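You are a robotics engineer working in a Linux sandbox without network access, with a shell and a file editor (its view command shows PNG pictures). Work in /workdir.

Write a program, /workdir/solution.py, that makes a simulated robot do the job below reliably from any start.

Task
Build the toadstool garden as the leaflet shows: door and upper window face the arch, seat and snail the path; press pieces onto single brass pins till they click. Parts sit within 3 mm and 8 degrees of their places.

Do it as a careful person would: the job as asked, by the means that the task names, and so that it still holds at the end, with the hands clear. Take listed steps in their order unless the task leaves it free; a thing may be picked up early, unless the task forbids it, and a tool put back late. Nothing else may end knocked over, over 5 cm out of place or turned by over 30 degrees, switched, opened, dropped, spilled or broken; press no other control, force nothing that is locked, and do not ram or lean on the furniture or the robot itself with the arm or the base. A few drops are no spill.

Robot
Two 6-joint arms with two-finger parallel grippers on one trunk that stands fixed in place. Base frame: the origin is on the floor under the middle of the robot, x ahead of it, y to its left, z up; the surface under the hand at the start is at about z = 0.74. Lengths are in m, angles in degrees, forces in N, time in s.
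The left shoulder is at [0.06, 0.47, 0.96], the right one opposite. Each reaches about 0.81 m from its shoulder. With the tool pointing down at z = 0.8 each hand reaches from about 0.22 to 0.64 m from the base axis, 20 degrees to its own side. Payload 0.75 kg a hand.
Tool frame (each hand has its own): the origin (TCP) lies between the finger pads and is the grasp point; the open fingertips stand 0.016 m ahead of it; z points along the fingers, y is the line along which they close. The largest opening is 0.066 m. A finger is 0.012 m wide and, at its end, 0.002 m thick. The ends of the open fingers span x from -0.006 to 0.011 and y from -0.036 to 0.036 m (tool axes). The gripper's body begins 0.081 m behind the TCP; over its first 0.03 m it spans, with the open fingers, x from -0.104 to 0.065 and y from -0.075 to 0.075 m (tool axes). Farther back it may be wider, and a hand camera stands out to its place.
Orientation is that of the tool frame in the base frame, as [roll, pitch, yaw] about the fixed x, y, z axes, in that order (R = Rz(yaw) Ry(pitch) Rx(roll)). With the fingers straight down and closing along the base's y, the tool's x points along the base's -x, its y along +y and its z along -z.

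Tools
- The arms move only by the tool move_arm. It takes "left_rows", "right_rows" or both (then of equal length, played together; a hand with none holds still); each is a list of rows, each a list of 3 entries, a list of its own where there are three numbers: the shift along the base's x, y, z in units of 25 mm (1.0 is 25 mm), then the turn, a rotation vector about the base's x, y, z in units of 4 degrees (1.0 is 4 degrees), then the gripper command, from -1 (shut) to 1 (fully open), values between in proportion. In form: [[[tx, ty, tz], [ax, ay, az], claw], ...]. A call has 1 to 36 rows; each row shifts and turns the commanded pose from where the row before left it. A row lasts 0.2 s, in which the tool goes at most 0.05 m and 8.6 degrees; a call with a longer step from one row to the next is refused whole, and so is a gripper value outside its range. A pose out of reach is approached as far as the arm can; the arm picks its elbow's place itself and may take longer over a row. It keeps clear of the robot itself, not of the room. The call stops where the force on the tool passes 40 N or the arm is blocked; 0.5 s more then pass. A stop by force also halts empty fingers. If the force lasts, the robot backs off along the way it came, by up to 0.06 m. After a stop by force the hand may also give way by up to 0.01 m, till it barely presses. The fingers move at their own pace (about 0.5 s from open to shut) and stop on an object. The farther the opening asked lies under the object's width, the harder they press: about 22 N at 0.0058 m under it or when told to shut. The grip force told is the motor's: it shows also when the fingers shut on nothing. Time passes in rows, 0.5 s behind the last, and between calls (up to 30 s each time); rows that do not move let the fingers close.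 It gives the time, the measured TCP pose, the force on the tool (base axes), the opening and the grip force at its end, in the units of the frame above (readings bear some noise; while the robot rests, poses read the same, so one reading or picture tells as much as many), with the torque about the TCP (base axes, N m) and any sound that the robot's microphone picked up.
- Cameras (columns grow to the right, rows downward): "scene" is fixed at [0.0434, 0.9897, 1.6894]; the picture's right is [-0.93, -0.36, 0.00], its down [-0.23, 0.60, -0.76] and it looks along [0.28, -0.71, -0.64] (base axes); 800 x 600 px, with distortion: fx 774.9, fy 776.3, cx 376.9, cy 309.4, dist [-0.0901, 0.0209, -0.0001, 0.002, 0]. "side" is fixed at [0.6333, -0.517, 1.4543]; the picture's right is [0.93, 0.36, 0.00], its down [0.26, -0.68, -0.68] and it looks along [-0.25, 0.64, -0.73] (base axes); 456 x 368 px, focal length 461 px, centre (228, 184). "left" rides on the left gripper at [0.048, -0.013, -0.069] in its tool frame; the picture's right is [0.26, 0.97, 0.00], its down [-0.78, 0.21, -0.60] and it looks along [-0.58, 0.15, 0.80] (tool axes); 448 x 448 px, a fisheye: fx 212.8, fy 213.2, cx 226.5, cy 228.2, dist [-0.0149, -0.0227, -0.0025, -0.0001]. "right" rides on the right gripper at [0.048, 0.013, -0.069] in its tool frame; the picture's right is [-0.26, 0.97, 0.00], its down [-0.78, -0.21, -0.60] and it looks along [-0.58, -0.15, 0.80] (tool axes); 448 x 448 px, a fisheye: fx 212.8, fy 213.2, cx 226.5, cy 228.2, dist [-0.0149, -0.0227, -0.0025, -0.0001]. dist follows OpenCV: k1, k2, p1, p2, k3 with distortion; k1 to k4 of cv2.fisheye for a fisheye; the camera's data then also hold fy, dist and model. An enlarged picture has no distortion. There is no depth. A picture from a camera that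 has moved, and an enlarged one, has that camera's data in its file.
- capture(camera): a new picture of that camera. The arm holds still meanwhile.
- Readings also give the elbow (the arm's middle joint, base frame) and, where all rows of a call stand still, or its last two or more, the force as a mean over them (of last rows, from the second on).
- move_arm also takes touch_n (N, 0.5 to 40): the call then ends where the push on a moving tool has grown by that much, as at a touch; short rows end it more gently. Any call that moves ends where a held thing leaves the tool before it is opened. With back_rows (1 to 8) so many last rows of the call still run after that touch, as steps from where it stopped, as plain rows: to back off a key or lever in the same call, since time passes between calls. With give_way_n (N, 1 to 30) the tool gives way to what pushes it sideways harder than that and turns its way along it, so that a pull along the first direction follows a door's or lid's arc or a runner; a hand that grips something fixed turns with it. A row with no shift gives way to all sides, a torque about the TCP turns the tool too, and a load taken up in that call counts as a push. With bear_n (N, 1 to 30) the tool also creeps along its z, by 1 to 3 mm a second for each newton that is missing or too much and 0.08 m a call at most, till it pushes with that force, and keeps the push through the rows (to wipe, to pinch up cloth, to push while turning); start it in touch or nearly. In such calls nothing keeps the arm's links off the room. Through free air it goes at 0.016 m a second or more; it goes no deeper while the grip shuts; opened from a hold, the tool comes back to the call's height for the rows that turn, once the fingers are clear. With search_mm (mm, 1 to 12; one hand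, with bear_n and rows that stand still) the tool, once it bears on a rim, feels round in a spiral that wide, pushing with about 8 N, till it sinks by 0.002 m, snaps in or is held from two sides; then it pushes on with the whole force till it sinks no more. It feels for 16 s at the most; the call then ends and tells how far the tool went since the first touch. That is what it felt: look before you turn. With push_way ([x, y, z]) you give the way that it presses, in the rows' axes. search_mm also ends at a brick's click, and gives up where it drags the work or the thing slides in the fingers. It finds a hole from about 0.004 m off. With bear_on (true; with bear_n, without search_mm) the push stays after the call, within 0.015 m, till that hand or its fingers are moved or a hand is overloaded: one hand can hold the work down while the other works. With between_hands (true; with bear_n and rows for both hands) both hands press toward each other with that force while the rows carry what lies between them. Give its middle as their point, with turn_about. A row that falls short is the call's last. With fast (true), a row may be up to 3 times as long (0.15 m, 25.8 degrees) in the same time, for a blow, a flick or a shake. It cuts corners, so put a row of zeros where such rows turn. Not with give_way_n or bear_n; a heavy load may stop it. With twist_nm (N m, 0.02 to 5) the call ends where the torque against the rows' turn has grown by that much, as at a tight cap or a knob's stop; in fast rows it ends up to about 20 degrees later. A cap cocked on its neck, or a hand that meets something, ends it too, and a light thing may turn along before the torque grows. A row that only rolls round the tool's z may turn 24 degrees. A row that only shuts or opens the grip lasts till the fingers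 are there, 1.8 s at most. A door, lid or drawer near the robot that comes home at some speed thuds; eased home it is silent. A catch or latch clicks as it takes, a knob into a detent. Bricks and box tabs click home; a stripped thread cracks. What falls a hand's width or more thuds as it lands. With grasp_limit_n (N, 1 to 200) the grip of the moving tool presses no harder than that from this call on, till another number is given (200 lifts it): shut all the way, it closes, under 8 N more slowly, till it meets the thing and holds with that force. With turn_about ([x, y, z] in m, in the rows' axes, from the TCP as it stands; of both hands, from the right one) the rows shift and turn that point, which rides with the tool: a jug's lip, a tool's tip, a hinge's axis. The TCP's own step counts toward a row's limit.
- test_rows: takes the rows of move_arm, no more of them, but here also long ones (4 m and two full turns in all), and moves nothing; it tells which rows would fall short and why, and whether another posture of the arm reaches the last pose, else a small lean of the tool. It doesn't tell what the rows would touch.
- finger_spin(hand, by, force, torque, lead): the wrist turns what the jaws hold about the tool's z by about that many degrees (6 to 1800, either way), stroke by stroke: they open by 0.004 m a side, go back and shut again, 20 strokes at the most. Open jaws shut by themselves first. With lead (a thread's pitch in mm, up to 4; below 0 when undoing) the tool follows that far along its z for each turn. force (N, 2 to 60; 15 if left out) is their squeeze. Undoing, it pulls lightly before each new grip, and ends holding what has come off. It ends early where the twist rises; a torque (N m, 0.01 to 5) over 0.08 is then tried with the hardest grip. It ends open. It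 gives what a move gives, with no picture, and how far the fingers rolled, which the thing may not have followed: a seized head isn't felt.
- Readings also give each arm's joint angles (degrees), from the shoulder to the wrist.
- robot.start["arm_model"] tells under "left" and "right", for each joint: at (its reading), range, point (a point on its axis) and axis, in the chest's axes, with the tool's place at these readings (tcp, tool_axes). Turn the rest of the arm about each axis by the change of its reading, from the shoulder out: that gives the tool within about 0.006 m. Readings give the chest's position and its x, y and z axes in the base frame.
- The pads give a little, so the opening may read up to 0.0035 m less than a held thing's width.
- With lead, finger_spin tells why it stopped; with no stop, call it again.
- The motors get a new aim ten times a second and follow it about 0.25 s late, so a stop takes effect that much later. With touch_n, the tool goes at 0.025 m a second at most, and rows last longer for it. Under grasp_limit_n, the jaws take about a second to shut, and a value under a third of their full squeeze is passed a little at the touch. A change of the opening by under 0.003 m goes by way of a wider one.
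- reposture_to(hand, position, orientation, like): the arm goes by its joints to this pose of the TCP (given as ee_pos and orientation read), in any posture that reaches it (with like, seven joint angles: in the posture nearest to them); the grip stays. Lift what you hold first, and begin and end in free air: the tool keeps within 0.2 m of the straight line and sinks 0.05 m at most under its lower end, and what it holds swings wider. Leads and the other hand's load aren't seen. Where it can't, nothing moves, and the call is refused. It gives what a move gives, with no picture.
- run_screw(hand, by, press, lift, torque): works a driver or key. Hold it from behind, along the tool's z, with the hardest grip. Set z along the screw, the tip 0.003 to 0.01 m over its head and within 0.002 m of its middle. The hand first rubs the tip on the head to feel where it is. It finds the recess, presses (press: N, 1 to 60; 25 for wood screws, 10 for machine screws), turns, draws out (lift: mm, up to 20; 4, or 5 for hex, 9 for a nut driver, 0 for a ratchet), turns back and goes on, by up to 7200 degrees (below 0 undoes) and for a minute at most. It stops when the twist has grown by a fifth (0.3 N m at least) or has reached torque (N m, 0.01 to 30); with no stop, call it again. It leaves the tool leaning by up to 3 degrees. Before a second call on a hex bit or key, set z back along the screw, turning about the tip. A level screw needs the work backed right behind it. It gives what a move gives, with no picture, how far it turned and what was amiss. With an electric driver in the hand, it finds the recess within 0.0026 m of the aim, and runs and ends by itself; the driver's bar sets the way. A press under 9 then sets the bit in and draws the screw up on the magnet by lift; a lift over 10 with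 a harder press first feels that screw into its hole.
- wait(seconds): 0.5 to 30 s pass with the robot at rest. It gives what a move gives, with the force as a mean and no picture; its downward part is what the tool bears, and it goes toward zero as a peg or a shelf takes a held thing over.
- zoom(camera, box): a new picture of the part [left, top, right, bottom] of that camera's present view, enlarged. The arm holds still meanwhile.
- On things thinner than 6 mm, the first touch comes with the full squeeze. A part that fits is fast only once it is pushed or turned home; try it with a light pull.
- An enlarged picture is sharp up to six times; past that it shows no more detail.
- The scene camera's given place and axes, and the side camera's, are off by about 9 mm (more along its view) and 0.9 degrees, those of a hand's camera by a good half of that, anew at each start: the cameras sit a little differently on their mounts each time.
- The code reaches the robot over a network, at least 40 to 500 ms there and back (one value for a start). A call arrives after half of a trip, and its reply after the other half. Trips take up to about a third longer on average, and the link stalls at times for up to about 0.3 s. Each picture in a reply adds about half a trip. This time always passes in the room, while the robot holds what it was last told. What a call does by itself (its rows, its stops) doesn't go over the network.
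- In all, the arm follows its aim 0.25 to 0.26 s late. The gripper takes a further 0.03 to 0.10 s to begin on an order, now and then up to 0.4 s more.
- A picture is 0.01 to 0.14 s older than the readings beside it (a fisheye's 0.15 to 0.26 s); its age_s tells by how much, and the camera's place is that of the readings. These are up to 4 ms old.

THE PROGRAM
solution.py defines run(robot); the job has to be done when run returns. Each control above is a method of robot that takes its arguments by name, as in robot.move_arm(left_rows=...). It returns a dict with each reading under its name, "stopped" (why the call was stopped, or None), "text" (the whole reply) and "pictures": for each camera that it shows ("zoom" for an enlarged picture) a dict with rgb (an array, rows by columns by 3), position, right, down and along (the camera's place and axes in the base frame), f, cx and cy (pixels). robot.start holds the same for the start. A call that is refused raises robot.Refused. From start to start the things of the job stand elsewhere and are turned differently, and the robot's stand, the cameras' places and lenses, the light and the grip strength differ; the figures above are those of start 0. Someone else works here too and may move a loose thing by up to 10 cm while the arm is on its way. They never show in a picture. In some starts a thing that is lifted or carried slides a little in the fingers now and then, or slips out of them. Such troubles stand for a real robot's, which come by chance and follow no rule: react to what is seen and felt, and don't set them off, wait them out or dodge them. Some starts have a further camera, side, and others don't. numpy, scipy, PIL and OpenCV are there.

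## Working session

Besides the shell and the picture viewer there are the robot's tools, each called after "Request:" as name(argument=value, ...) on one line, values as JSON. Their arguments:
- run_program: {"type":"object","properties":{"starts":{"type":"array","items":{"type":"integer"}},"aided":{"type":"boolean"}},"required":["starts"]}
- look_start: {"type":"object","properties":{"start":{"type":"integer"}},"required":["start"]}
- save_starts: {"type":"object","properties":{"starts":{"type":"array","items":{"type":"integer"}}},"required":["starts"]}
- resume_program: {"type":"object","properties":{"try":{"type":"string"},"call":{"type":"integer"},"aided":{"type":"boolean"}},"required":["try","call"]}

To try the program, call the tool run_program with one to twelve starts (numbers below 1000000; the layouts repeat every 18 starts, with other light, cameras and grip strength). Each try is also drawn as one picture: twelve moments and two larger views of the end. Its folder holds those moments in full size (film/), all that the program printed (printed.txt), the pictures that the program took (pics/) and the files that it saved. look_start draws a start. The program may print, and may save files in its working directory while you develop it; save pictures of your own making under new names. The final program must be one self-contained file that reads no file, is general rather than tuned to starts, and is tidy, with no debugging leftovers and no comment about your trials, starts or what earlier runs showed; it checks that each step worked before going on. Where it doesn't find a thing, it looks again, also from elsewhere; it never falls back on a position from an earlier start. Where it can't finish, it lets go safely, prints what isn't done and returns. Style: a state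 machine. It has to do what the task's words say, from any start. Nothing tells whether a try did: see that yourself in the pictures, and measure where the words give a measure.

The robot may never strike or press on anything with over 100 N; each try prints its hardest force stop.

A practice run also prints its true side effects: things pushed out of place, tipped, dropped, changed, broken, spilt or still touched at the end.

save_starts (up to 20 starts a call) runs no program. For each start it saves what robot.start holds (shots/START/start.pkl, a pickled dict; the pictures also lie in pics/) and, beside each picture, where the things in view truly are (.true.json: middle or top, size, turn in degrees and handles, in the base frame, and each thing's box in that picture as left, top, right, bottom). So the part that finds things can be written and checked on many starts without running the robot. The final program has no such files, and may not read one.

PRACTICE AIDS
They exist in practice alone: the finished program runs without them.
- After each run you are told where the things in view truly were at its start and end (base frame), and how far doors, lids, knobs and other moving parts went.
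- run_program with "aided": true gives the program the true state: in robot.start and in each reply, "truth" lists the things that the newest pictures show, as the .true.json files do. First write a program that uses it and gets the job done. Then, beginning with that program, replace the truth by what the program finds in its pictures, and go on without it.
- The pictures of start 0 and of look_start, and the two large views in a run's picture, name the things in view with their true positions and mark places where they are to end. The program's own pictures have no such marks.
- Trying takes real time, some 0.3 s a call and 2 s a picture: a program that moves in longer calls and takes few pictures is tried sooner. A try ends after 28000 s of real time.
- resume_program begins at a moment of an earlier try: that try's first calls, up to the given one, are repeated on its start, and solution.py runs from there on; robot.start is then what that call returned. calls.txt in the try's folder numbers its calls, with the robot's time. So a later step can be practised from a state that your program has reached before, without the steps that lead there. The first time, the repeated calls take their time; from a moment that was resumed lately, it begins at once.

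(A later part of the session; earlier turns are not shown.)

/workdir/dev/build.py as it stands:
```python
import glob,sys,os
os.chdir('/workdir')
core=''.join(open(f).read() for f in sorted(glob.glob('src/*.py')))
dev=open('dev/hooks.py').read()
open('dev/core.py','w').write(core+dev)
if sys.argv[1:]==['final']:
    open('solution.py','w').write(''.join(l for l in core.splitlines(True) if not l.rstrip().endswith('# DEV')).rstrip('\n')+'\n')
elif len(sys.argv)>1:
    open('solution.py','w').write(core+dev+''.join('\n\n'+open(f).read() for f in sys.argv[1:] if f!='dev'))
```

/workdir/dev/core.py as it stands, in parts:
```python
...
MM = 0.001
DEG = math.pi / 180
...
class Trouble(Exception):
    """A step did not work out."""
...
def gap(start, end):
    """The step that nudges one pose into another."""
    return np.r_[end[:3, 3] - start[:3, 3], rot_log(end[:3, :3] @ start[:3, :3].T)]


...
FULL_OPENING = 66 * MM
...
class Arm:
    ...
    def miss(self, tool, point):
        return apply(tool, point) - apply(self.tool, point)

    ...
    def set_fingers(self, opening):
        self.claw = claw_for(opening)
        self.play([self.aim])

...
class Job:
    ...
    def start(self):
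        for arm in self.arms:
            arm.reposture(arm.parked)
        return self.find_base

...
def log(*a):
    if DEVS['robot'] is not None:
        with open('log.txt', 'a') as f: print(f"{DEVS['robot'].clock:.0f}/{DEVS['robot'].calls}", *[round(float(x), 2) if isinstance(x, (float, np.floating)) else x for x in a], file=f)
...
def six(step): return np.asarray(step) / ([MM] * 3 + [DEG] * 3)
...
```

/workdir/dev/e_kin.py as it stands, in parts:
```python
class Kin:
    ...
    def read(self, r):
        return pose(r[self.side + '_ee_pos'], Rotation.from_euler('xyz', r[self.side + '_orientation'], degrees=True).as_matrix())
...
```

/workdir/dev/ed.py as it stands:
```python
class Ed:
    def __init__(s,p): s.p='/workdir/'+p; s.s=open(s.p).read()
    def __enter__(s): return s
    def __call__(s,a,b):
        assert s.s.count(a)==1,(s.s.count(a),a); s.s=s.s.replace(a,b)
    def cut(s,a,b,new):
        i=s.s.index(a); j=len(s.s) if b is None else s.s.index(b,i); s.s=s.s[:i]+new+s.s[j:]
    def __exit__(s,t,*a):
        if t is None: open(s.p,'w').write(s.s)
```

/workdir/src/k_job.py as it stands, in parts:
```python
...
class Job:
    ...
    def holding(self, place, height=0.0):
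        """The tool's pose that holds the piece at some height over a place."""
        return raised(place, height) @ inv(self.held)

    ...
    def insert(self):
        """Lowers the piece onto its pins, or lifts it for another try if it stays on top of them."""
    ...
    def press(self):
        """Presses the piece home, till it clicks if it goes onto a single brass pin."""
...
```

```bash
cd /workdir && python /tmp/st.py; grep -h " shut " runs/0[23][0-9]_*/log.txt | awk '{d=$3+1-$4; if (d>2.0||d<-2.0) print}' | head -40
```

```text
443 9
lateral before the click [0.    0.6   1.074 1.458 5.1  ]
force at click (array([ 4,  7, 10, 14]), array([300,  82,   5,   3]))
ok  ('029_start111', 'small cap', [(4, 5.1, 2.4), (7, 6.1, 1.5)])
ok  ('026_start92', 'yellow toadstool', [(4, 2.1, -0.4), (7, 2.3, -0.6), (10, 2.8, -0.7), (14, 1.6, -1.2)])
ok  ('032_start119', 'small cap', [(4, 1.7, -0.2), (7, 2.0, -0.4), (10, 0.6, -1.6), (14, 0.9, -2.5)])
ok  ('037_start123', 'tree', [(4, 1.9, 2.7), (7, 2.0, 1.0)])
ok  ('023_start66', 'well', [(4, 1.5, 3.0), (7, 1.4, 1.1)])
ok  ('023_start65', 'small cap', [(4, 1.4, 1.7), (7, 2.4, -0.0)])
okh ('024_start76', 'tree', [(4, 1.0, 4.5), (7, 1.3, 3.6), (10, 1.0, 1.6), (14, 0.7, 0.3)])
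okh ('024_start71', 'well', [(4, 0.9, 3.8), (7, 0.7, 2.9), (10, 0.9, 2.2)])
okh ('025_start85', 'well', [(4, 0.4, 4.0), (7, 0.3, 1.6), (10, 0.4, -0.0)])
okh ('029_start111', 'small cap', [(4, 5.1, 2.4), (7, 6.1, 1.5)])
okh ('023_start66', 'well', [(4, 1.5, 3.0), (7, 1.4, 1.1)])
okh ('024_start71', 'tree', [(4, 0.8, 2.5), (7, 0.5, 1.1)])
bad ('023_start65', 'purple toadstool', [(4, 0.8, 1.3), (7, 0.2, 0.2)])
bad ('023_start65', 'yellow toadstool', [(4, 0.6, 0.9), (7, 0.2, 0.1)])
bad ('032_start117', 'orange toadstool', [(4, 3.0, 1.4), (7, 2.8, 1.3), (10, 2.9, 0.5), (14, 3.5, -0.4), (18, 3.0, -0.1)])
bad ('037_start122', 'small cap', [(4, 2.4, 5.3), (7, 3.3, 4.9), (10, 3.1, 5.4), (14, 4.3, 5.0), (18, 11.3, -8.2)])
bad ('037_start122', 'small cap', [(4, 3.0, 1.8), (7, 3.8, 0.6), (10, 3.9, 0.8), (14, 4.0, 0.2), (18, 4.9, 0.2)])
bad ('037_start122', 'small cap', [(4, 1.5, 0.2), (7, 1.4, -0.2), (10, 1.6, 0.1), (14, 1.5, -0.2), (18, 1.5, -0.0)])
bad ('037_start122', 'small cap', [(4, 1.3, -0.1), (7, 1.3, 0.4), (10, 1.8, -0.2), (14, 1.7, 0.3), (18, 2.0, 0.3)])
bad ('037_start122', 'small cap', [(4, 0.7, 0.2), (7, 1.2, 0.1), (10, 1.0, 0.2), (14, 1.6, 0.5), (18, 1.8, 0.1)])
bad ('037_start122', 'small cap', [(4, 1.3, -0.6), (7, 2.0, -0.8), (10, 2.2, -1.0), (14, 2.3, -0.4), (18, 2.5, -0.7)])
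[(0.0, 'small cap', True, '037_start122', True), (0.53, 'fence', False, '024_start76', False), (0.59, 'fence', False, '037_start138', True), (0.59, 'tree', True, '024_start77', False), (0.59, 'well', True, '024_start71', False), (0.62, 'snail', False, '022_start62', False), (0.62, 'tree', True, '026_start92', False), (0.64, 'tree', True, '023_start67', False), (0.65, 'snail', False, '025_start80', False), (0.65, 'tree', True, '022_start59', False), (0.65, 'well', True, '032_start119', False), (0.66, 'snail', False, '032_start114', False)]
[(0.78, 'purple toadstool', True, '022_start59', True), (0.69, 'arch', False, '023_start64', True), (0.87, 'tree', True, '024_start73', True), (0.98, 'yellow toadstool', True, '024_start75', True), (0.91, 'yellow toadstool', True, '024_start78', True), (0.92, 'yellow toadstool', True, '025_start78', True), (0.0, 'small cap', True, '037_start122', True), (0.59, 'fence', False, '037_start138', True)]
1102/712   shut 45.6 11.8 [-1.6 -0.7 -1.3  0.7  0.6  0.5]
567/357   shut 13.7 11.8 [-0.5 -0.6  0.2 -0.3  0.2 -0.6]
586/411   shut 16.3 11.8 [ 0.3  2.2 -4.1  0.3  0.3 -0.5]
486/279   shut 15.2 11.8 [-0.9 -0.1 -2.   0.2  0.  -1.6]
898/500   shut 4.9 11.8 [ 0.4  0.8 -0.9 -0.3  0.9  0.3]
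1006/553   shut 4.9 11.8 [-0.6 -0.4 -0.9 -0.2  0.1  0.3]
759/506   shut 4.4 11.8 [ 0.2 -0.7 -0.2  0.2 -0.1  0.9]
575/367   shut 12.9 11.8 [ 0.6 -0.6  0.8 -0.2  0.  -0.4]
471/353   shut 13.6 11.8 [ 0.5  1.4 -1.8 -0.7  0.1 -0.5]
555/390   shut 13.4 11.8 [-0.2  0.3  0.2 -0.3 -0.1 -0.2]
568/418   shut 13.7 11.8 [-0.1 -0.8  0.4  0.5 -0.7 -0.2]
386/306   shut 14.4 11.8 [-0.2  0.6 -1.9  0.1 -0.6 -0.1]
```

```bash
cd /workdir && n=$(grep -n "ITEM orange" runs/032_start117/log.txt | head -1 | cut -d: -f1); sed -n "$n,+90p" runs/032_start117/log.txt | grep -v steer | cut -c1-200 | head -60
```

```text
667/503 ITEM orange toadstool (55, 8, 0, 0) from [280.7 119.1] left [ 0.  0. 24.] tilt 30.0 cost 1.93
673/506    shot 112
673/506   look 0.93 [-0.3 -0.5  0.1  0.   0.  -0. ]
679/513   down [ 1.3 -0.4  0.7  1.   0.9 -0. ]
680/514   shut 25.9 27.0 [ 0.8 -1.7  1.2  1.1  0.9 -0.1]
686/517    shot 113
686/517   held 0.81 119 [-0.4 -0.1 -0.8 -0.1  0.5 -0.6] 25.9
686/517   lawn [ 0.3 -0.4 -0.  -0.1  0.1 -0. ]
686/517   change [ 0.2 -0.3 -0.9 -0.1 -0.6 -0. ] 56.68
688/519    shot 114
688/519   held 0.78 119 [ 0.1 -0.  -0.2 -0.  -0.1 -0.1] 25.9
688/519   lawn [ 0.3  0.1 -0.   0.   0.2 -0. ]
688/519   change [ 0.7 -0.3 -1.1 -0.  -0.5  0. ] 56.82
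697/530   over [ 0.1 -0.2  9.2  0.5  0.4 -0. ]
698/532   in [ 0.2 -0.8  9.2  0.4  0.3 -0. ] False
699/533   feel 2 [-0.6  0.5  6.5  0.7  0.7  0.1] False
700/534   feel 4 [-0.3 -0.   6.8  0.6  0.6  0.1] False
700/535   feel 6 [-2.1  1.5  1.8  0.9  1.2  0.1] False
701/536   press 4 [-2.5  1.6  1.4  1.   1.2  0.1] False
702/537   press 7 [-2.6  1.1  1.3  0.9  1.3  0.1] False
703/538   press 10 [-2.6  1.2  0.5  1.1  1.5  0.2] False
704/539   press 14 [-3.2  1.5 -0.4  1.3  1.7  0.3] False
704/540   press 18 [-2.8  1.1 -0.1  1.4  1.7  0.3] False
705/542    shot 115
705/542   held 0.84 114 [ 0.   0.1  0.2 -0.1 -8.3  0.1] 25.9
705/542   lawn [-0.1 -0.2  1.4  0.   0.2  0.2]
705/542  SEATED orange toadstool 0 [ 0.8 -0.1  0.5 -2.3 -5.4  0.6] False
705/542   RETRY
709/544   change [ 1.9 -1.3  0.3  3.9  6.8 -0. ] 63.41
709/544 REPLAN orange toadstool (55, 8, 0, 0) from [496.3 -17. ] left [ 0.  0. 24.] tilt 30.0 cost 2.24
712/546    shot 116
712/546   held 0.91 107 [ 0.2 -0.  -0.4  0.  -0.1  0.2] 25.9
712/546   lawn [ 0.4 -0.1  0.8 -0.1  0.1 -0.1]
712/546   change [ 0.6 -0.4  0.5  0.1  0.1 -0. ] 63.85
713/548    shot 117
713/548   held 0.91 112 [-0.   0.   0.   0.1  0.  -0. ] 25.9
713/548   lawn [-0.2  0.2 -1.9 -0.   0.1  0. ]
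713/548   change [ 0.4 -0.2 -1.4  0.1  0.1 -0. ] 63.86
718/554   over [-0.   0.4  7.9  0.5  0.6  0. ]
721/558    ! None ['heard: snap']
721/558   in [-0.  -0.4  0.7 -0.3  0.1  0.4] True
722/559  SEATED orange toadstool 1 [ 0.  -0.4  0.7 -0.6 -0.1  0.6] True
725/561   left [-1.3  0.5 -4.1  0.   0.3  0.1]
725/562    shot 118
725/562   lawn [-0.   0.2  1.6  0.   0.  -0. ]
725/562  CHECK orange toadstool 0.94 [-0.1  0.1  0.2  0.2  0.1  0. ]
732/563 ITEM purple toadstool aside [335. -40.] from [ 362.3 -255.5] right [ 0.  0. 24.] tilt 10.0 cost 1.94
736/566    shot 119
736/566   look 0.88 [ 0.6  0.2 -0.1 -0.  -0.  -0. ]
740/572   down [-0.4  0.4  0.5  0.2 -0.6  0.2]
741/573   shut 25.9 27.0 [ 0.2 -0.3  0.2  0.1 -0.7  0.5]
748/576    shot 120
748/576   held 0.79 128 [-0.4  0.   0.   0.2  0.3  0.6] 25.9
748/576   change [-0.2 -0.4 -0.1  0.3 -0.  -0. ] 39.98
```

```bash
cd /workdir && n=$(grep -n "ITEM small cap" runs/037_start122/log.txt | head -1 | cut -d: -f1); sed -n "$n,+130p" runs/037_start122/log.txt | cut -c1-200 | head -130
```

```text
1320/826 ITEM small cap (0, 32, 137, 0) from [287.   57.6] right [0.  0.  8.5] tilt 10.0 cost 4.97
1327/829    shot 174
1327/829   look 0.86 [ 0.3 -0.5  0.6  0.  -0.   0. ]
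1328/830     steer [  4.5  -0.6 -10. ] [  9.3  -2.6 -10. ] -> [-4.6  1.5 -1.4] [0.3 0.5 0.2]
1329/831     steer [ -4.6   1.5 -10. ] [-7.1  3.8 -9.4] -> [-1.5 -1.4 -0.3] [0.4 0.4 0.1]
1330/832     steer [ -1.5  -1.4 -10. ] [ 0.   2.  -7.3] -> [-1.9 -4.  -2.9] [0.3 0.4 0.1]
1332/833     steer [-1.9 -4.  -2. ] [ 0.2 -4.2  8.1] -> [-0.9 -1.2  1.6] [0.8 0.2 0.2]
1333/834     steer [-0.9 -1.2 -6. ] [ -3.1  -1.8 -11.5] -> [-0.8 -1.6 -3. ] [0.3 0.6 0.2]
1334/835     steer [-0.8 -1.6 -4.5] [-1.1 -1.9 -5.6] -> [0.1 0.1 0.1] [0.1 0.6 0.2]
1335/836     steer [ 0.1  0.1 -2.2] [-0.5 -1.1 -5.9] -> [0.2 0.2 0.3] [-0.2  0.7  0.2]
1335/836   down [-0.3 -0.2 -0.   0.2 -0.7 -0.2]
1336/837   shut 34.6 34.0 [ 0.3 -0.5 -0.1  0.1 -1.  -0.2]
1342/840    shot 175
1342/840   held 0.71 103 [-0.7 -0.7  2.4 -1.2  7.6 -2.2] 34.6
1342/840   lawn [ 0.8  0.4 -0.1  0.   0.1  0.1]
1342/840   under 0.85 233 [ 0.5  0.1 -0.2  0.2 -0.   0. ]
1342/840   change [-1.3 -0.9  2.   4.9 -5.8 -0. ] 40.02
1342/840 REPLAN small cap (0, 32, 137, 0) from [517.  -86.5] right [0.  0.  8.5] tilt 10.0 cost 0.79
1346/842    shot 176
1346/842   held 0.72 108 [-0.1 -0.1  0.   0.7 -1.  -0.8] 34.6
1346/842   lawn [-0.4  0.1  0.1 -0.1 -0.1 -0. ]
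1346/842   under 0.86 250 [ 0.7 -0.2 -0.3  0.3 -0.1 -0.1]
1346/842   change [ 0.4 -0.1 -0.1 -0.   1.3 -0. ] 40.78
1349/844    shot 177
1349/844   held 0.69 108 [ 0.  -0.  -0.2  0.3 -0.4 -0.2] 34.6
1349/844   lawn [-0.4  0.3  0.4 -0.1 -0.1 -0. ]
1349/844   under 0.86 256 [ 0.6 -0.2 -0.3  0.3 -0.1 -0.2]
1349/844   change [ 0.7  0.1 -0.3  0.   1.8 -0. ] 41.19
1351/845     steer [ 0.7 -0.1 -8. ] [  1.2   0.2 -13.5] -> [-0.1  0.3  0.6] [-0.5  0.9  0.2]
1352/846     steer [-0.1  0.3 -3.7] [ 0.   0.1 -5.7] -> [0.1 0.7 1.7] [-0.7  0.8  0.3]
1353/847     steer [ 0.1  0.7 -0. ] [-2.6  3.6 -1.8] -> [-0.3  0.3 -0.1] [-0.7  1.   0.2]
1353/847   over [ 0.3 -0.3  9.6  0.7 -1.  -0.2]
1354/848     steer [-0.3  0.3 -1.6] [-0.4  0.2 -1.9] -> [-0.5  0.2 -1.2] [-0.8  1.1  0.3]
1356/849     steer [-0.5  0.2 -2.7] [ 1.9  1.7 -2.6] -> [-0.5  0.  -2.5] [-0.8  1.1  0.3]
1356/849   in [ 0.5 -0.   9.   0.8 -1.1 -0.3] False
1357/850   feel 2 [ 0.4 -0.7  7.9  0.6 -1.1 -0.2] False
1358/851   feel 4 [-1.3 -1.9  5.4  0.2 -0.6 -0.3] False
1359/852   press 4 [-1.4 -2.   5.3  0.2 -0.6 -0.3] False
1360/853   press 7 [-2.1 -2.5  4.9  0.1 -0.5 -0.3] False
1361/854   press 10 [-1.8 -2.5  5.4  0.2 -0.5 -0.3] False
1362/855   press 14 [-2.9 -3.2  5.  -0.2 -0.2 -0.3] False
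1363/856   press 18 [-8.  -8.  -8.2 -1.9  1.7 -0.2] False
1364/858    shot 178
1364/858   held 0.8 61 [ 0.3  1.  -4.5  2.4 -7.9 -0.9] 34.6
1364/858   lawn [-0.8  0.   0.6 -0.  -0.1  0. ]
1364/858   under 0.36 216 [ 4.   3.2 -0.7 -0.8  0.4 -0.2]
1364/858  SEATED small cap 0 [-10.2  -9.6 -12.1   0.9  -5.1  -0.2] False
1364/858   RETRY
1370/860   change [ 2.7  1.  -4.1 -3.5  9.4  0. ] 50.5
1370/860 REPLAN small cap (0, 32, 137, 0) from [517.  -86.5] right [0.  0.  8.5] tilt 10.0 cost 9.09
1373/862    shot 179
1373/862   held 0.79 102 [  4.6  -0.5   1.8  -2.3 -45.5  -2.1] 34.6
1373/862   lawn [-0.1 -0.1  0.2 -0.  -0.   0.1]
1373/862   under 0.86 217 [ 1.9  1.5 -0.3  0.   0.1 -0.1]
1373/862   change [ 10.3   6.4  -5.4 -22.2  39.8   0. ] 70.51
1373/862 REPLAN small cap (0, 32, 137, 0) from [517.  -86.5] right [0.  0.  8.5] tilt 10.0 cost 0.87
1384/865    shot 180
1384/865   held 0.6 67 [-0.6  0.  -0.3 -0.2 -0.8  0.3] 34.6
1384/865   lawn [ 0.3  0.   0.6  0.1  0.  -0.1]
1384/865   under 0.76 96 [ 1.6  1.5 -0.3 -0.   0.1 -0.1]
1384/865   change [ 2.6  1.5  0.4 -0.1 -0.8 -0. ] 37.26
1386/867    shot 181
1386/867   held 0.56 66 [ 0.   0.1  0.  -0.  -0.2 -0.1] 34.6
1386/867   lawn [-1.6 -1.1 -0.2 -0.   0.2  0. ]
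1386/867   under 0.75 91 [ 1.5  1.2 -0.3  0.   0.1 -0. ]
1386/867   change [ 2.4  1.6 -0.1 -0.  -1.   0. ] 37.22
1388/868     steer [-0.3  1.8 -6.3] [-0.1  2.5 -6.2] -> [-1.3  0.2  1.2] [ 0.3 -0.3  0. ]
1389/869     steer [-1.3  0.2 -2. ] [-2.8 -1.8  0.6] -> [-0.6 -1.9 -2.3] [-0.  -0.   0.1]
1390/870     steer [-0.6 -1.9 -2. ] [ 2.6 -5.2  3.7] -> [-0.3 -1.1 -0.5] [ 0.2 -0.2 -0.2]
1392/871     steer [-0.3 -1.1 -1.9] [-3.7  2.8 -3.5] -> [ 0.7 -0.3 -0.3] [ 0.2 -0.2  0.1]
1392/872     steer [ 0.7 -0.3 -0.3] [ 3.5 -3.6  1.2] -> [1.6 0.1 1.9] [ 0.3 -0.4 -0.1]
1394/873     steer [1.6 0.1 1.9] [2.3 1.1 0.1] -> [1.1 1.  2.3] [ 0.5 -0.4 -0.3]
1395/874     steer [1.1 1.  2.3] [ 0.2  1.5 -1.1] -> [-0.3  0.8 -0.3] [ 0.3 -0.3 -0. ]
1396/875     steer [-0.3  0.8 -0.3] [-3.1  2.6 -3.1] -> [-0.4  0.4 -0.5] [ 0.1 -0.2  0. ]
1396/875   over [ 0.4 -0.4 10.  -0.1  0.2 -0. ]
1397/876     steer [-0.4  0.4 -2. ] [ 0.9 -4.3 -0.5] -> [0.6 0.4 0.6] [ 0.3 -0.3 -0.3]
1398/877     steer [ 0.6  0.4 -0.9] [-1.2  1.1 -4.5] -> [ 0.1 -0.3 -0.5] [-0.1 -0.  -0.2]
1399/878     steer [ 0.1 -0.3 -2.5] [ 2.1 -2.3 -2.7] -> [0.3 0.3 0.5] [-0.1  0.  -0.5]
1400/879     steer [ 0.  0. -3.] [ 0.7  2.4 -4.7] -> [-0.  -0.1 -0.7] [-0.  -0.   0.1]
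1400/879   in [-0.3 -0.3  1.7  0.1  0.   0.4] False
1401/880    ! None ['heard: snap']
1401/880   press 4 [-0.5 -1.1 -0.5 -0.1  0.   0.1] True
1402/881  SEATED small cap 1 [-0.7 -1.2 -0.7 -0.2 -0.   0.1] True
1405/883   left [-1.3 -0.2 -2.5  0.1  0.4 -0.1]
1405/884    shot 182
1405/884   lawn [-1.9 -1.4 -0.1 -0.1 -0.  -0. ]
1405/884   under 0.8 161 [ 1.   0.1 -0.5 -0.1  0.2  0.2]
1405/884  CHECK small cap 0.0 [0. 0. 0. 0. 0. 0.]
1405/884 TROUBLE the small cap has not stayed in its place
1412/887    shot 183
1417/889    shot 184
1421/891    shot 185
1424/893    shot 186
1427/895    shot 187
1431/897    shot 188
1434/899    shot 189
1438/901    shot 190
1441/903    shot 191
1445/905    shot 192
1453/909    shot 193
1457/911    shot 194
1461/913    shot 195
1464/915    shot 196
1468/917    shot 197
1471/919    shot 198
1475/921    shot 199
1478/923    shot 200
1481/925    shot 201
1485/927    shot 202
1485/927    filled roof 0.71 333
1485/927    filled upper storey 0.95 136
1485/927    filled lower storey 0.68 316
1485/927    filled tree 0.75 296
1485/927    filled tree 0.68 240
1485/927    filled tea light 0.0 0
1485/927    filled yellow toadstool 0.8 261
1485/927    filled purple toadstool 0.86 234
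1485/927    filled orange toadstool 0.88 148
1485/927    filled well 0.88 178
1485/927    filled lamp 0.85 153
1485/927    filled seat 0.92 244
1485/927    filled snail 0.81 203
1485/927    filled arch 0.83 301
1485/927    filled fence 0.93 273
1485/927    filled fence 0.95 301
1485/927    filled fence 0.93 247
1485/927    filled fence 0.97 267
1485/927 survey 1 [('smal', 518, -86, 105)]
1491/928 ITEM small cap (0, 32, 137, 0) from [518.2 -86.1] right [0.  0.  8.5] tilt 20.0 cost 1.03
1496/931    shot 203
```

```bash
cd /workdir && python - <<'E'
import sys; sys.path.insert(0,'dev')
from ed import Ed
with Ed('src/k_job.py') as e:
    e('''        home = arm.clicked if kind.clicks else norm(off[:2]) < 3 * MM and off[2] < 3 * MM and norm(off[3:]) < 6 * DEG
        if fit.support < 0.25 or not home:
''','''        seen_home = fit.support > 0.25 and max(norm(off[:2]), off[2]) < 3 * MM and norm(off[3:]) < 6 * DEG
        if not (arm.clicked if kind.clicks else seen_home):
''')
    e('''        raise Trouble("no spot was found for the " + kind.name)
''','''        print("no spot was found for the", kind.name)
        return self.let_go
''')
    e('''        """Presses the piece home, till it clicks if it goes onto a single brass pin."""
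        arm, kind = self.arm, self.move.piece.kind
        for force in (4, 7, 10, 14, 18) if kind.clicks else (2, 4, 7, 10):
            if not arm.clicked:
                arm.press(self.held[:3, 3], force)
                log('  press', force, six(gap(self.move.place, arm.tool @ self.held)), arm.clicked)  # DEV
''','''        """Presses the piece home, till it clicks if it goes onto a single brass pin; not hard if it slides aside."""
        arm, kind, foot = self.arm, self.move.piece.kind, self.held[:3, 3]
        for force in (4, 7, 10, 14, 18) if kind.clicks else (2, 4, 7, 10):
            aside = norm(arm.miss(self.holding(self.move.place), foot)[:2])
            if arm.clicked or (force > 7 and aside > 2.5 * MM):
                break
            arm.press(foot, force)
            log('  press', force, six(gap(self.move.place, arm.tool @ self.held)), arm.clicked)  # DEV
''')
E
for r in 037_start145 037_start127; do echo == $r; grep -n -A14 "ITEM snail" runs/$r/log.txt | grep -v "steer\|shot" | cut -c1-170; grep -A8 " shut .* 11.8" runs/$r/log.txt | grep "shut\|TROUBLE\|held" | cut -c1-150; done
```

```text
== 037_start145
299:375/295 ITEM snail aside [ 365. -175.] from [626.8  -6.3] right [ 3.  0. 26.] tilt 49.0 cost 28.98
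301-380/298   look 0.75 [ 0.8  0.5  0.3  0.  -0.   0.2]
309-385/305   down [-0.4 -0.2 -1.8  0.1 -0.6 -0.3]
310-386/306   shut 14.4 11.8 [-0.2  0.6 -1.9  0.1 -0.6 -0.1]
311-387/307 TROUBLE the fingers missed the snail
--
338:461/351 ITEM snail aside [ 365. -175.] from [624.8  -7.1] right [ 3.  0. 22.] tilt 49.0 cost 16.47
340-467/354   look 0.81 [ 0.7  0.4 -0.6 -0.  -0.  -0.2]
347-471/360   down [-0.8 -0.1  0.5  0.3 -0.7  0.3]
348-472/361   shut 11.0 11.8 [-0.1 -0.7 -0.7  0.5 -0.8 -0.1]
350-480/364   held 0.66 148 [-1.2  0.1  0.6  1.6  0.1  0.1] 11.0
351-480/364   change [-1.3  0.1 -0.6  0.8 -0.4  1.3] 37.73
--
356:488/371 ITEM snail (100, 17, 0, 0) from [ 366.3 -174.8] right [ 3.  0. 22.] tilt 20.0 cost 1.8
358-498/375   look 0.77 [-0.4  0.5 -0.1 -0.  -0.   0.8]
364-502/380   down [ 0.1 -0.2 -0.1 -0.1  0.1 -0.8]
365-503/381   shut 11.0 11.8 [ 0.4 -0.4 -0.3  0.   0.1 -0.6]
367-508/384   held 0.76 144 [ 0.7  0.1 -0.6  0.1  0.2 -0. ] 11.0
368-508/384   lawn [ 0.6  0.1  0.8  0.1 -0.1 -0.1]
369-508/384   change [ 0.8  0.9  0.4  0.2  0.1 -0.1] 56.41
386/306   shut 14.4 11.8 [-0.2  0.6 -1.9  0.1 -0.6 -0.1]
387/307 TROUBLE the fingers missed the snail
472/361   shut 11.0 11.8 [-0.1 -0.7 -0.7  0.5 -0.8 -0.1]
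480/364   held 0.66 148 [-1.2  0.1  0.6  1.6  0.1  0.1] 11.0
503/381   shut 11.0 11.8 [ 0.4 -0.4 -0.3  0.   0.1 -0.6]
508/384   held 0.76 144 [ 0.7  0.1 -0.6  0.1  0.2 -0. ] 11.0
509/386   held 0.72 142 [ 0.1  0.  -0.2  0.1 -0.   0.1] 11.0
606/474   shut 11.0 11.8 [ 0.4  0.2  1.4 -0.2 -0.2  0.3]
610/477   held 0.85 224 [-0.4  0.  -0.3  0.1 -1.5  1.7] 11.0
637/500   shut 10.6 11.8 [ 0.9 -2.1  1.9 -0.7 -0.3 -0.1]
643/503   held 0.79 169 [-0.8  0.1 -0.3 -0.1  0.3  0. ] 10.6
646/505   held 0.79 170 [ 0.1 -0.  -0.2  0.  -0.1 -0.1] 10.6
== 037_start127grep: runs/037_start127/log.txt: No such file or directory
grep: runs/037_start127/log.txt: No such file or directory
```

```bash
cd /workdir && cat src/i_room.py
```

```text
# ---------------------------------------------------------------- room to move

PASSING_HEIGHT = 18 * MM
FINGER_SKIN = skin([Solid("black", finger_points(0)[0])], 4 * MM)
HAND_SKIN = skin([Solid("black", box(*sides)) for sides in (
    ((-24, 24), (-75, 75), (-72, -100)),     # rail
    ((20, 65), (-32, 32), (-69, -100)),      # hand camera
    ((-110, -20), (-24, 24), (-92, -135)),   # housing on the other side
    ((-38, 38), (-35, 35), (-100, -235)))], 10 * MM)


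def hand_points(opening):
    finger = FINGER_SKIN + (0, opening / 2, 0)
    return np.vstack([finger, finger * (1, -1, 1), HAND_SKIN])


def cells_of(points):
    columns, rows = np.clip(((points[:, :2] - CORNER) / CELL).round().astype(int), 0, np.subtract(CELLS, 1)).T
    return rows, columns


def heights_of(point_sets):
    heights = np.zeros(CELLS[::-1], np.float32)
    for points in point_sets:
        np.maximum.at(heights, cells_of(points), points[:, 2].astype(np.float32))
    return cv2.morphologyEx(heights, cv2.MORPH_CLOSE, np.ones((3, 3)))


def find_mat(pictures, table):
    """The cells of the table's map that the craft mat covers."""
    seen = np.max([on_level(picture, picture.likeness("mat"), table) for picture in pictures], 0) > 0.8
    seen = cv2.morphologyEx(seen.astype(np.uint8), cv2.MORPH_OPEN, np.ones((5, 5)))
    outlines = cv2.findContours(seen, cv2.RETR_EXTERNAL, cv2.CHAIN_APPROX_SIMPLE)[0]
    if not outlines:
        raise Trouble("the mat was not seen")
    return cv2.fillConvexPoly(seen * 0, cv2.convexHull(max(outlines, key=cv2.contourArea)), 1) > 0


def carve_clutter(pictures, table, mat, known):
    """Heights of all that is neither table nor one of the known (shape, place) pairs.

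    Space is free where enough pictures look through it onto the table, or into a known thing up to its far side.
    """
    edge = CORNER[1] + CELL * np.argmax(mat.sum(1) > 40)
    cells = CORNER + CELL * np.moveaxis(np.indices(CELLS[::-1])[::-1], 0, -1)
    levels = table + np.arange(0.005, 0.1, 0.01)
    votes = np.zeros((len(levels), *CELLS[::-1]), np.int16)
    for picture in pictures:
        eye, pixels = picture.place[:2, 3], np.moveaxis(np.indices(picture.size[::-1])[::-1], 0, -1)
        next_bench = picture.onto_level(pixels, table)[..., 1] < edge
        tops = [picture.likeness(colour) for colour in ("mat", "wood")]
        tops += [picture.likeness(colour) * next_bench for colour in ("grey", "black")]
        sight = (cv2.blur(np.max(tops, 0), (3, 3)) > 0.65).astype(np.float32)
        far_sides = [max(norm(apply(place, solid.points)[:, :2] - eye, axis=1).max() for solid in shape) + 0.012
                     for shape, place in known]
        for far_side, (shape, place) in sorted(zip(far_sides, known), key=lambda pair: -pair[0]):
            if picture.holds(picture.project(place[:3, 3]), -150):
                sight[picture.cover(shape, place, 5)] = far_side
        sight = cv2.morphologyEx(sight, cv2.MORPH_CLOSE, np.ones((7, 7)))
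        sight = np.where(sight > 0, sight, -1) * picture.open_view
        seen = np.array([on_level(picture, sight, level) for level in levels])
        votes += 3 * (seen > norm(cells - eye, axis=2)) - (seen < 0)
    solid = np.cumprod(votes <= 0, 0, np.uint8)
    heights = (solid[0] * (table + 0.005 + 0.01 * solid.sum(0))).astype(np.float32)
    return cv2.morphologyEx(heights, cv2.MORPH_OPEN, np.ones((3, 3)))


class Room:
    """The heights of all that stands on the table, grown by one margin after another.

    Of the clutter only an upper bound is known, so the hand may brush that bound if there is no other way.
    """

    def __init__(self, known, clutter, table, mat):
        self.table, self.mat = table, mat
        heights = np.maximum(known, clutter)
        self.certain = np.maximum(known, cv2.erode(clutter, np.ones((25, 25))))
        layers = [heights]
        for k in range(7):
            layers.append(cv2.dilate(layers[-1], cv2.getStructuringElement(k % 2, (3, 3))) + 0.4 * CELL)
        self.heights, self.layers = heights, np.stack(layers, -1)
        self.skyline = cv2.dilate(np.maximum(heights, np.float32(table)), np.ones((25, 25))) + PASSING_HEIGHT

    def crowding(self, points):
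        """A cost that grows as the points come near anything; infinite if they would hit it."""
        cells, levels = cells_of(points), points[:, 2]
        if levels.min() < self.table + 0.5 * MM or (levels <= self.certain[cells]).any():
            return math.inf
        within = levels[:, None] <= self.layers[cells]
        clearance = CELL * (np.sum(~within.any(0)) - 1)
        return (max(0.01 - clearance, 0) / 0.0033) ** 2 + 5 * within[:, 0].sum()

    def lift_needed(self, points):
        """How much the points must rise to pass over everything near them."""
        return np.max(self.skyline[cells_of(points)] - points[:, 2])

    def free_spots(self, radius):
        """(cost, point) of the roomiest place in each part of the mat and of the lawn."""
        spots = []
        for level, cost in ((self.table, 0), (self.table + LAWN_HEIGHT, 3)):
            flat = self.mat & (np.abs(np.maximum(self.heights, self.table) - level) < 2 * MM)
            space = cv2.distanceTransform(flat.astype(np.uint8), cv2.DIST_L2, 3) * CELL - radius
            for x, y in itertools.product(np.arange(0.28, 0.6, 0.08), np.arange(-0.36, 0.32, 0.08)):
                points = box(np.linspace(x, x + 0.075, 16), np.linspace(y, y + 0.075, 16), (level,))
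                spaces = space[cells_of(points)]
                if spaces.max() > 7 * MM:
                    spots.append((cost + (12 * MM / spaces.max()) ** 2, points[spaces.argmax()]))
        return sorted(spots, key=lambda spot: spot[0])


# ---------------------------------------------------------------- choosing grasps

TILTS = (0, 10, 20, 30, 40, 46, 49, 52, 55, 58)
FALLEN_TILTS = (*range(30, 60, 4), 70, 90, 110, *range(118, 150, 4))     # from a fallen piece's own axis
TILT_RANGE = (-47 * DEG, 59 * DEG)
PICK_MARGIN, DROP_MARGIN = 4.5 * MM, 2.5 * MM     # between the open fingers and the piece


def hand_at(spot, heading, tilt):
    return pose(spot, hand_axes(heading * DEG, tilt * DEG)) @ pose(-PAD)


class Stance:
    """A pose of the hand in a piece's frame; its tilt, and the piece's width between the fingers, in this posture."""

    def __init__(self, kind, tool, posture=np.eye(4)):
        level = posture @ tool
        self.tool, self.tilt = tool, math.atan2(-level[2, 0], -level[2, 2])
        heading = math.atan2(-level[0, 1], level[1, 1]) + math.pi * (self.tilt < -DEG)
        ahead, across, up = ((apply(posture, kind.skin[::3]) - apply(level, PAD)) @ rot((0, 0, heading))).T
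        between = (up > -9 * MM) & (ahead < 11 * MM + max(0.4 - math.tan(abs(self.tilt)), 0) * up)
        self.span = 2 * np.abs(across[between]).max(initial=0)

    @property
    def possible(self):
        return TILT_RANGE[0] < self.tilt < TILT_RANGE[1]

    def opening(self, margin):
        return min(self.span + 2 * margin, FULL_OPENING)

    def shifted(self, tool):
        stance = copy.copy(self)
        stance.tool = tool
        return stance


@dataclass(eq=False)
class Grasp:
    arm: Arm
    spot: np.ndarray
    width: float
    before: Stance      # as the fingers come down
    after: Stance       # once they have shut
    cost: float


@functools.cache
def grasps_of(kind, arms):
    grasps = []
    for grip in kind.grips:
        spot = np.multiply(grip.spot, MM)
        for heading, skew, tilt in itertools.product(grip.headings, np.arange(-grip.skew, grip.skew + 1, 12), TILTS):
            rest = np.clip(skew, -grip.rest, grip.rest)
            before, after = (Stance(kind, hand_at(spot, heading + off, tilt)) for off in (skew, rest))
            cost = grip.cost + ((tilt - 10) / 25) ** 2 + (skew / 14) ** 2 + ((skew - rest) / 14) ** 2
            grasps += [Grasp(arm, spot, grip.width * MM, before, after, cost) for arm in arms]
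    return grasps


def grasps_along(kind, place, arms):
    """Grasps on a fallen piece, with a finger on either side of its axis."""
    grasps, up = [], place[2, :3]
    for grip, heading, sign, tilt in itertools.product(kind.grips, ACROSS, (1, -1), FALLEN_TILTS):
        spot = np.multiply(grip.spot, MM)
        spot += up * max((kind.skin @ up).min() + 9 * MM - spot @ up, 0)
        after = Stance(kind, hand_at(spot, heading, sign * tilt), place)
        for skew in range(-40, 41, 20) if heading in grip.headings and after.possible else ():
            before = Stance(kind, pose(spot, rot(up * skew * DEG)) @ pose(-spot) @ after.tool, place)
            cost = grip.cost + (after.tilt / (30 * DEG)) ** 2 + (skew / 8) ** 2
            grasps += [Grasp(arm, spot, grip.width * MM, before, after, cost) for arm in arms]
    return grasps


@dataclass
class Move:
    """One way to pick a piece up and put it down."""
    cost: float = math.inf
    grasp: Grasp = None
    place: np.ndarray = None
    piece: Piece = None
    slot: Slot = None
    own: np.ndarray = None      # the place on the base, if the move ends there


def cheapest(moves):
    return min(moves, key=lambda move: move.cost, default=Move())


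class Planner:
    """Rates ways to move one piece by how easily the arms reach and how much room the hand has."""

    def __init__(self, room, arms, piece, picks=None):
        self.room, self.piece, self.known = room, piece, {}
        self.turn_matters = piece.kind.period_at(piece.place) > 0
        self.grasps = grasps_along(piece.kind, piece.place, arms) if piece.fallen else grasps_of(piece.kind, arms)
        self.picks = self.picks_at(piece.place, self.grasps) if picks is None else picks

    def rate(self, arm, stance, place, margin):
        tool, opening = place @ stance.tool, stance.opening(margin)
        key = arm, round(opening, 3), (tool.round(4) + 0.0).tobytes()
            self.known[key] = self.rate_pose(arm, tool, opening)

    def rate_pose(self, arm, tool, opening):
        stretch = max(arm.stretch(tool), arm.stretch(raised(tool, 0.03)))
        if stretch > LONGEST_REACH or not arm.reaches(tool, LONGEST_REACH):
            return math.inf
        joints = arm.inverse(tool)
        return (self.room.crowding(apply(tool, hand_points(opening)))
                + (max(stretch - 0.54, 0) / 0.035) ** 2 + (max(stretch - EASY_REACH, 0) / 0.003) ** 2
                + (max(30 * DEG - joints[4], 0) / (10 * DEG)) ** 2 + (joints[5] / (150 * DEG)) ** 2)

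    def picks_at(self, place, grasps):
        """The grasps that can pick the piece up from this place, best first."""
        moves = [Move(grasp.cost + self.rate(grasp.arm, grasp.before, place, PICK_MARGIN), grasp) for grasp in grasps]
        return sorted((move for move in moves if move.cost < math.inf), key=lambda move: move.cost)

    def drop(self, grasp, places, cost=0.0):
        """The best of these places to put the piece down."""
        return cheapest(Move(cost + self.rate(grasp.arm, grasp.after, place, DROP_MARGIN), grasp, place, self.piece)
                        for place in places)

    def carry(self, picks, places, limit=math.inf):
        best = Move()
        for pick in picks:
            if pick.cost < min(best.cost, limit):
                best = cheapest([best, self.drop(pick.grasp, places, pick.cost)])
        return best

    def direct(self, slot, goal):
        """The best way straight to the piece's place in the garden."""
        return replace(self.carry(self.picks, alike(slot.kind, goal)), slot=slot)

    def distinct(self, moves):
        """The possible moves, best first; for a round piece just one for each arm and tilt."""
        chosen = {}
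        for move in sorted(moves, key=lambda move: move.cost):
            if move.cost < math.inf:
                grasp = move.grasp
                chosen.setdefault(grasp if self.turn_matters else (grasp.arm, round(grasp.after.tilt, 3)), move)
        return list(chosen.values())

    def to_spot(self, firsts, posture, wanted=lambda place: True, lasts=None):
        """The best way to a wanted free place, counting the best of the last moves, if any, from there on."""
        best = Move()
        for cost, spot in self.room.free_spots(norm(apply(posture, self.piece.kind.skin)[:, :2], axis=1).max()):
            turns = [upright(*spot, yaw * DEG) @ posture for yaw in range(0, 360, 20)]
            for places in [[place] for place in turns] if self.turn_matters else [turns]:
                move = self.carry(firsts, list(filter(wanted, places)), best.cost - cost)
                move.cost += cost
                if move.cost < best.cost and lasts is not None:
                    move.cost += min((last.cost + self.rate(last.grasp.arm, last.grasp.before, place, PICK_MARGIN)
                                      for last in lasts if move.cost + last.cost < best.cost for place in places),
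                                     default=math.inf)
                best = cheapest([best, move])
        return best

    def detour(self, goal=None, wanted=lambda place: True):
        """The best way to a wanted place on the table, and from there with a new grasp to the goal, if any."""
        kind, lasts = self.piece.kind, None
        if goal is not None:
            lasts = self.distinct(self.drop(grasp, alike(kind, goal), grasp.cost) for grasp in self.grasps)
        return self.to_spot(self.distinct(self.picks), kind.posture_near(self.piece.place), wanted, lasts)

    def stand_up(self):
        """The best way to stand a fallen piece on its foot, or to lay it where that is easier."""
        piece = self.piece
        grasps = [replace(grasp, after=Stance(piece.kind, grasp.after.tool))
                  for grasp in self.grasps if np.allclose(grasp.before.tool, grasp.after.tool)]
        lasts = self.distinct(self.to_spot([Move(grasp.cost, grasp)], np.eye(4))
                              for grasp in grasps if grasp.after.possible)
        move = cheapest(replace(last, cost=last.cost + self.rate(last.grasp.arm, last.grasp.before, piece.place,
                                                                 PICK_MARGIN)) for last in lasts)
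        aside = self.to_spot(self.picks, piece.kind.posture_near(piece.place), lasts=lasts)
        return aside if aside.cost + 5 + 10 * piece.detours < move.cost else move


def rocked(kind, place):
    """The pose that a leaning piece takes as it rocks about its lowest point till it rests."""
    points = apply(place, kind.skin)
    lowest = points[points[:, 2].argmin()]
    turn = Rotation.align_vectors([(0, 0, 1)], [place[:3, :3] @ kind.posture_near(place)[2, :3]])[0].as_matrix()
    return kind.resting(pose(lowest, turn) @ pose(-lowest) @ place, lowest[2])


def alike(kind, place):
    """All poses in which the piece looks as it does in this one."""
    return [place @ upright(0, 0, 0, yaw) for yaw in np.arange(0, 359 * DEG, kind.period or 15 * DEG)]
```

```bash
cd /workdir && sed -n 300,310p runs/037_start145/calls.txt | cut -c1-220; cat > solution.py <<'E'
def run(robot):
    print(robot.start.get("right_opening"), [ (t.get('name'), t.get('turn')) for t in robot.start.get("truth", []) if 'snail' in str(t)])
    def claw(o): 
        return robot.move_arm(right_rows=[[[0,0,0],[0,0,0],2*o/0.066-1]])
    r = claw(0); print('shut', r['right_opening'])
    for k in range(4):
        r = claw(r['right_opening'] + 0.005); o = r['right_opening']
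        r = claw(0); print(o, '->', r['right_opening'], r['right_ee_pos'])
    robot.capture(camera='right')
E
```

```text
300 381.5 s move_arm
301 382.2 s move_arm
302 383.0 s move_arm
303 383.8 s move_arm
304 384.5 s move_arm
305 385.3 s move_arm
306 386.2 s move_arm
307 387.2 s move_arm
308 388.4 s move_arm
309 394.2 s move_arm
310 394.2 s zoom
```

Request:
resume_program(try="037_start145", call=305, aided=true)

```text
start 145: the program ran to its end; ended at 394 s after 10 calls; force stops 0; side effects: garden snail is still touched; picture: runs/038_start145/film.png
truly, at the start (base frame, m): garden base middle [0.482, 0.062, 0.753], turned -90.0 degrees; picket fence middle [0.612, -0.186, 0.755], turned 32.0 degrees; picket fence middle [0.368, -0.159, 0.755], turned 65.0 degrees; picket fence middle [0.321, 0.099, 0.755], turned 147.0 degrees; picket fence middle [0.491, -0.184, 0.755], turned -113.0 degrees; rose arch middle [0.522, -0.112, 0.768], turned -78.0 degrees; blue garden seat middle [0.636, -0.058, 0.755], turned 136.0 degrees; orange snail middle [0.626, -0.006, 0.756], turned 87.0 degrees; battery tea light middle [0.282, 0.33, 0.757], turned 86.0 degrees; lower cottage storey middle [0.351, 0.264, 0.763], turned 9.0 degrees; upper cottage storey middle [0.468, 0.259, 0.767], turned -89.0 degrees; red cottage roof middle [0.595, 0.271, 0.771], turned -101.0 degrees; stone well middle [0.294, -0.187, 0.75], turned 145.0 degrees; tiny yellow toadstool middle [0.423, -0.139, 0.758], turned -74.0 degrees; tiny purple toadstool middle [0.337, -0.013, 0.758], turned 152.0 degrees; tiny orange toadstool middle [0.36, -0.084, 0.758], turned -124.0 degrees
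truly, at the end (base frame, m): garden base middle [0.482, 0.062, 0.753], turned -90.0 degrees; picket fence middle [0.411, 0.007, 0.773], turned 90.0 degrees; picket fence middle [0.446, -0.044, 0.773], turned 0.0 degrees; picket fence middle [0.446, 0.169, 0.773], turned -180.0 degrees; picket fence middle [0.411, 0.118, 0.773], turned -90.0 degrees; rose arch middle [0.411, 0.062, 0.786], turned -90.0 degrees; blue garden seat middle [0.636, -0.058, 0.755], turned 136.0 degrees; orange snail middle [0.619, -0.009, 0.756], turned 47.0 degrees; battery tea light middle [0.282, 0.33, 0.757], turned 86.0 degrees; lower cottage storey middle [0.351, 0.264, 0.763], turned 9.0 degrees; upper cottage storey middle [0.468, 0.259, 0.767], turned -89.0 degrees; red cottage roof middle [0.595, 0.271, 0.771], turned -101.0 degrees; stone well middle [0.294, -0.187, 0.75], turned 145.0 degrees; tiny yellow toadstool middle [0.423, -0.139, 0.758], turned -74.0 degrees; tiny purple toadstool middle [0.337, -0.013, 0.758], turned 152.0 degrees; tiny orange toadstool middle [0.36, -0.084, 0.758], turned -124.0 degrees
0.0403 [('orange snail', None)]
shut 0.0144
0.0194 -> 0.0141 [0.626, -0.0052, 0.7753]
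0.0194 -> 0.011 [0.6248, -0.0048, 0.7749]
0.016 -> 0.011 [0.6254, -0.0043, 0.7761]
0.016 -> 0.011 [0.6253, -0.005, 0.7748]
```

```bash
cd /workdir && python - <<'E'
import sys; sys.path.insert(0,'dev')
from ed import Ed
with Ed('src/k_job.py') as e:
    e('''        arm.set_fingers(0)
        log('  shut', arm.opening / MM, grasp.width / MM, six(gap(tool, arm.tool)))  # DEV
''','''        arm.set_fingers(0)
        for _ in range(3):
            if arm.opening + MM - grasp.width > 2 * MM:     # caught askew: each new squeeze turns it further
                log('  askew', arm.opening / MM, grasp.width / MM)  # DEV
                arm.set_fingers(min(arm.opening + 5 * MM, FULL_OPENING))
                arm.set_fingers(0)
        log('  shut', arm.opening / MM, grasp.width / MM, six(gap(tool, arm.tool)))  # DEV
''')
E
python dev/build.py final && python - <<'E'
import re
s=open('/workdir/solution.py').read()
print(len(s.splitlines()), max(len(l) for l in s.splitlines()), 'DEV' in s, re.findall(r'\b(log|keep|heard|six)\(',s))
compile(s,'solution.py','exec')
E
python -m pyflakes solution.py 2>/dev/null | head; cat src/a_head.py; cat src/f_lawn.py
```

```text
2147 120 False ['log', 'log']
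"""Builds the toadstool garden of the leaflet with two soft arms and their hand cameras.

The grass on the base serves as a ruler: it calibrates the arms and tells where a
camera is while a piece goes onto its pins. Pieces are found by fitting their
shapes to the pictures. Lengths are in metres and angles in radians, but the
shapes of the kit are given in millimetres.
"""
import copy
import functools
import itertools
import math
import re
from dataclasses import dataclass, replace

import cv2
import numpy as np
from numpy.linalg import norm
from scipy.optimize import least_squares
from scipy.spatial import ConvexHull, KDTree
from scipy.spatial.transform import Rotation

MM = 0.001
DEG = math.pi / 180
cv2.setNumThreads(1)


class Trouble(Exception):
    """A step did not work out."""


# ---------------------------------------------------------------- the lawn as a ruler

def green_patches(picture, height):
    """Rough poses of the base: the green patches of about its size, the largest first."""
    green = cv2.morphologyEx(greenish(picture.rgb).astype(np.uint8), cv2.MORPH_OPEN, np.ones((3, 3)))
    borders = cv2.findContours(green, cv2.RETR_EXTERNAL, cv2.CHAIN_APPROX_SIMPLE)[0]
    for border in sorted(borders, key=cv2.contourArea, reverse=True)[:3]:
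        flat = picture.onto_level(border[:, 0], height)[:, :2]
        middle, sides, angle = cv2.minAreaRect(flat.astype(np.float32))
        if 0.06 < min(sides) and 0.12 < max(sides) < 0.4:
            yield upright(*middle, height, (angle if sides[0] > sides[1] else angle + 90) * DEG)


class Lawn:
    """A map of the grass, made from one picture of the whole base."""

    CELL = 0.35 * MM

    def __init__(self, picture, base):
        self.texture, self.mask = self.flatten(picture, base)[:2]
        self.keypoints = self.describe(self.texture, self.mask)

    def spots(self, cells, border=0.0):
        flat = np.asarray(cells, float) * self.CELL - LAWN_SIZE / 2 - border
        return np.c_[flat, np.zeros(len(flat))]

    def flatten(self, picture, base, border=0.0):
        """The grain of the grass seen from straight above, and where there is grass."""
        size = ((LAWN_SIZE + 2 * border) / self.CELL).astype(int)
        warp = picture.homography(base @ pose(self.spots([(0, 0)], border)[0]), self.CELL)
        flat = cv2.warpPerspective(picture.rgb, warp, tuple(size), flags=cv2.WARP_INVERSE_MAP | cv2.INTER_CUBIC)
        mask = cv2.morphologyEx(greenish(flat).astype(np.uint8), cv2.MORPH_CLOSE, np.ones((3, 3)))
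        mask = cv2.erode(mask, np.ones((5, 5))).astype(np.float32)
        grain = cv2.GaussianBlur(np.log(np.maximum(flat[..., 0] + flat[..., 1], 0) + 8), (0, 0), 1.0)
        shade = cv2.GaussianBlur(grain * mask, (0, 0), 7) / (cv2.GaussianBlur(mask, (0, 0), 7) + 1e-3)
        return (grain - shade) * mask, mask, warp

    @staticmethod
    def describe(texture, mask):
        grey = np.clip(128 + 600 * texture, 0, 255).astype(np.uint8)
        sift = cv2.SIFT_create(2500, contrastThreshold=0.02)
        keypoints, descriptors = sift.detectAndCompute(grey, mask.astype(np.uint8))
        return np.float32([keypoint.pt for keypoint in keypoints]), descriptors

    def match_keypoints(self, picture, base):
        texture, mask, warp = self.flatten(picture, base, 0.06)
        cells, descriptors = self.describe(texture, mask)
        if len(cells) < 12:
            return None
        pairs = np.array([(best.queryIdx, best.trainIdx)
                          for best, second in cv2.BFMatcher().knnMatch(descriptors, self.keypoints[1], 2)
                          if best.distance < 0.8 * second.distance])
        if len(pairs) < 12:
            return None
        here, there = cells[pairs[:, 0]], self.keypoints[0][pairs[:, 1]]
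        agree = cv2.findHomography(here, there, cv2.RANSAC, 3)[1].ravel() > 0
        if agree.sum() < 12:
            return None
        return self.spots(there[agree]), cv2.perspectiveTransform(here[None, agree], warp)[0]

    def match_patches(self, picture, base, span):
        texture, mask, warp = self.flatten(picture, base)
        half, edge = 12, 12 + span
        usable = np.minimum(cv2.blur(mask, (2 * half,) * 2), cv2.blur(self.mask, (2 * half,) * 2)) > 0.9
        here, there = [], []
        for y, x in np.argwhere(usable[edge:-edge:20, edge:-edge:20]) * 20 + edge:
            scores = cv2.matchTemplate(self.texture[y - edge:y + edge + 1, x - edge:x + edge + 1],
                                       texture[y - half:y + half + 1, x - half:x + half + 1], cv2.TM_CCOEFF_NORMED)
            _, peak, _, (i, j) = cv2.minMaxLoc(scores)
            if peak > 0.6 and 0 < i < 2 * span and 0 < j < 2 * span:
                low, high = scores[[j, j - 1], [i - 1, i]], scores[[j, j + 1], [i + 1, i]]
                here.append((x, y))
                there.append((x + i - span, y + j - span) + (low - high) / (2 * (low + high - 2 * peak) - 1e-9))
        if len(here) < 12:
            return None
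        return self.spots(there), cv2.perspectiveTransform(np.float64([here]), warp)[0]

    @staticmethod
    def solve(picture, base, matches, freedom):
        """The base's pose that puts the matched spots on their pixels, and how many agree with it."""
        spots, pixels = matches
        pivot = pose(spots.mean(0))
        place = prior = base @ pivot
        for width in (30, 10, 3, 1, 0.5, 0.3, 0.3):
            world = apply(place, spots - pivot[:3, 3])
            misses = pixels - picture.project(world)
            weights = np.repeat(1 / (width ** 2 + (misses ** 2).sum(1)), 2)
            slopes = picture.slopes(world, place[:3, 3]).reshape(-1, 6)
            stiffness = slopes.T @ (slopes * weights[:, None]) + np.diag(freedom ** -2.0)
            pull = slopes.T @ (weights * misses.ravel()) + gap(place, prior) / freedom ** 2
            place = nudged(place, np.linalg.solve(stiffness, pull))
        return place @ inv(pivot), np.sum(norm(misses, axis=1) < 1)

    def locate(self, picture, base, freedom=FREE):
        """Pose of the base as this picture shows it, or None."""
        for rough in (False, True):
            if rough:
                matches = self.match_keypoints(picture, base)
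                if matches is None:
                    return None
                base = self.solve(picture, base, matches, FREE)[0]
            place = base
            for span in (10, 4):
                matches = self.match_patches(picture, place, span)
                if matches is None:
                    break
                place, agreeing = self.solve(picture, place, matches, freedom)
                if agreeing < max(10, 0.6 * len(matches[0])):
                    break
            else:
                return place
        return None
```

```bash
cd /workdir && cp solution.py backup/final_c.py && rm -rf backup/src_c && cp -r src backup/src_c && md5sum solution.py
```

```text
df86580c6271ce1d7241363f96f40c3d  solution.py
```

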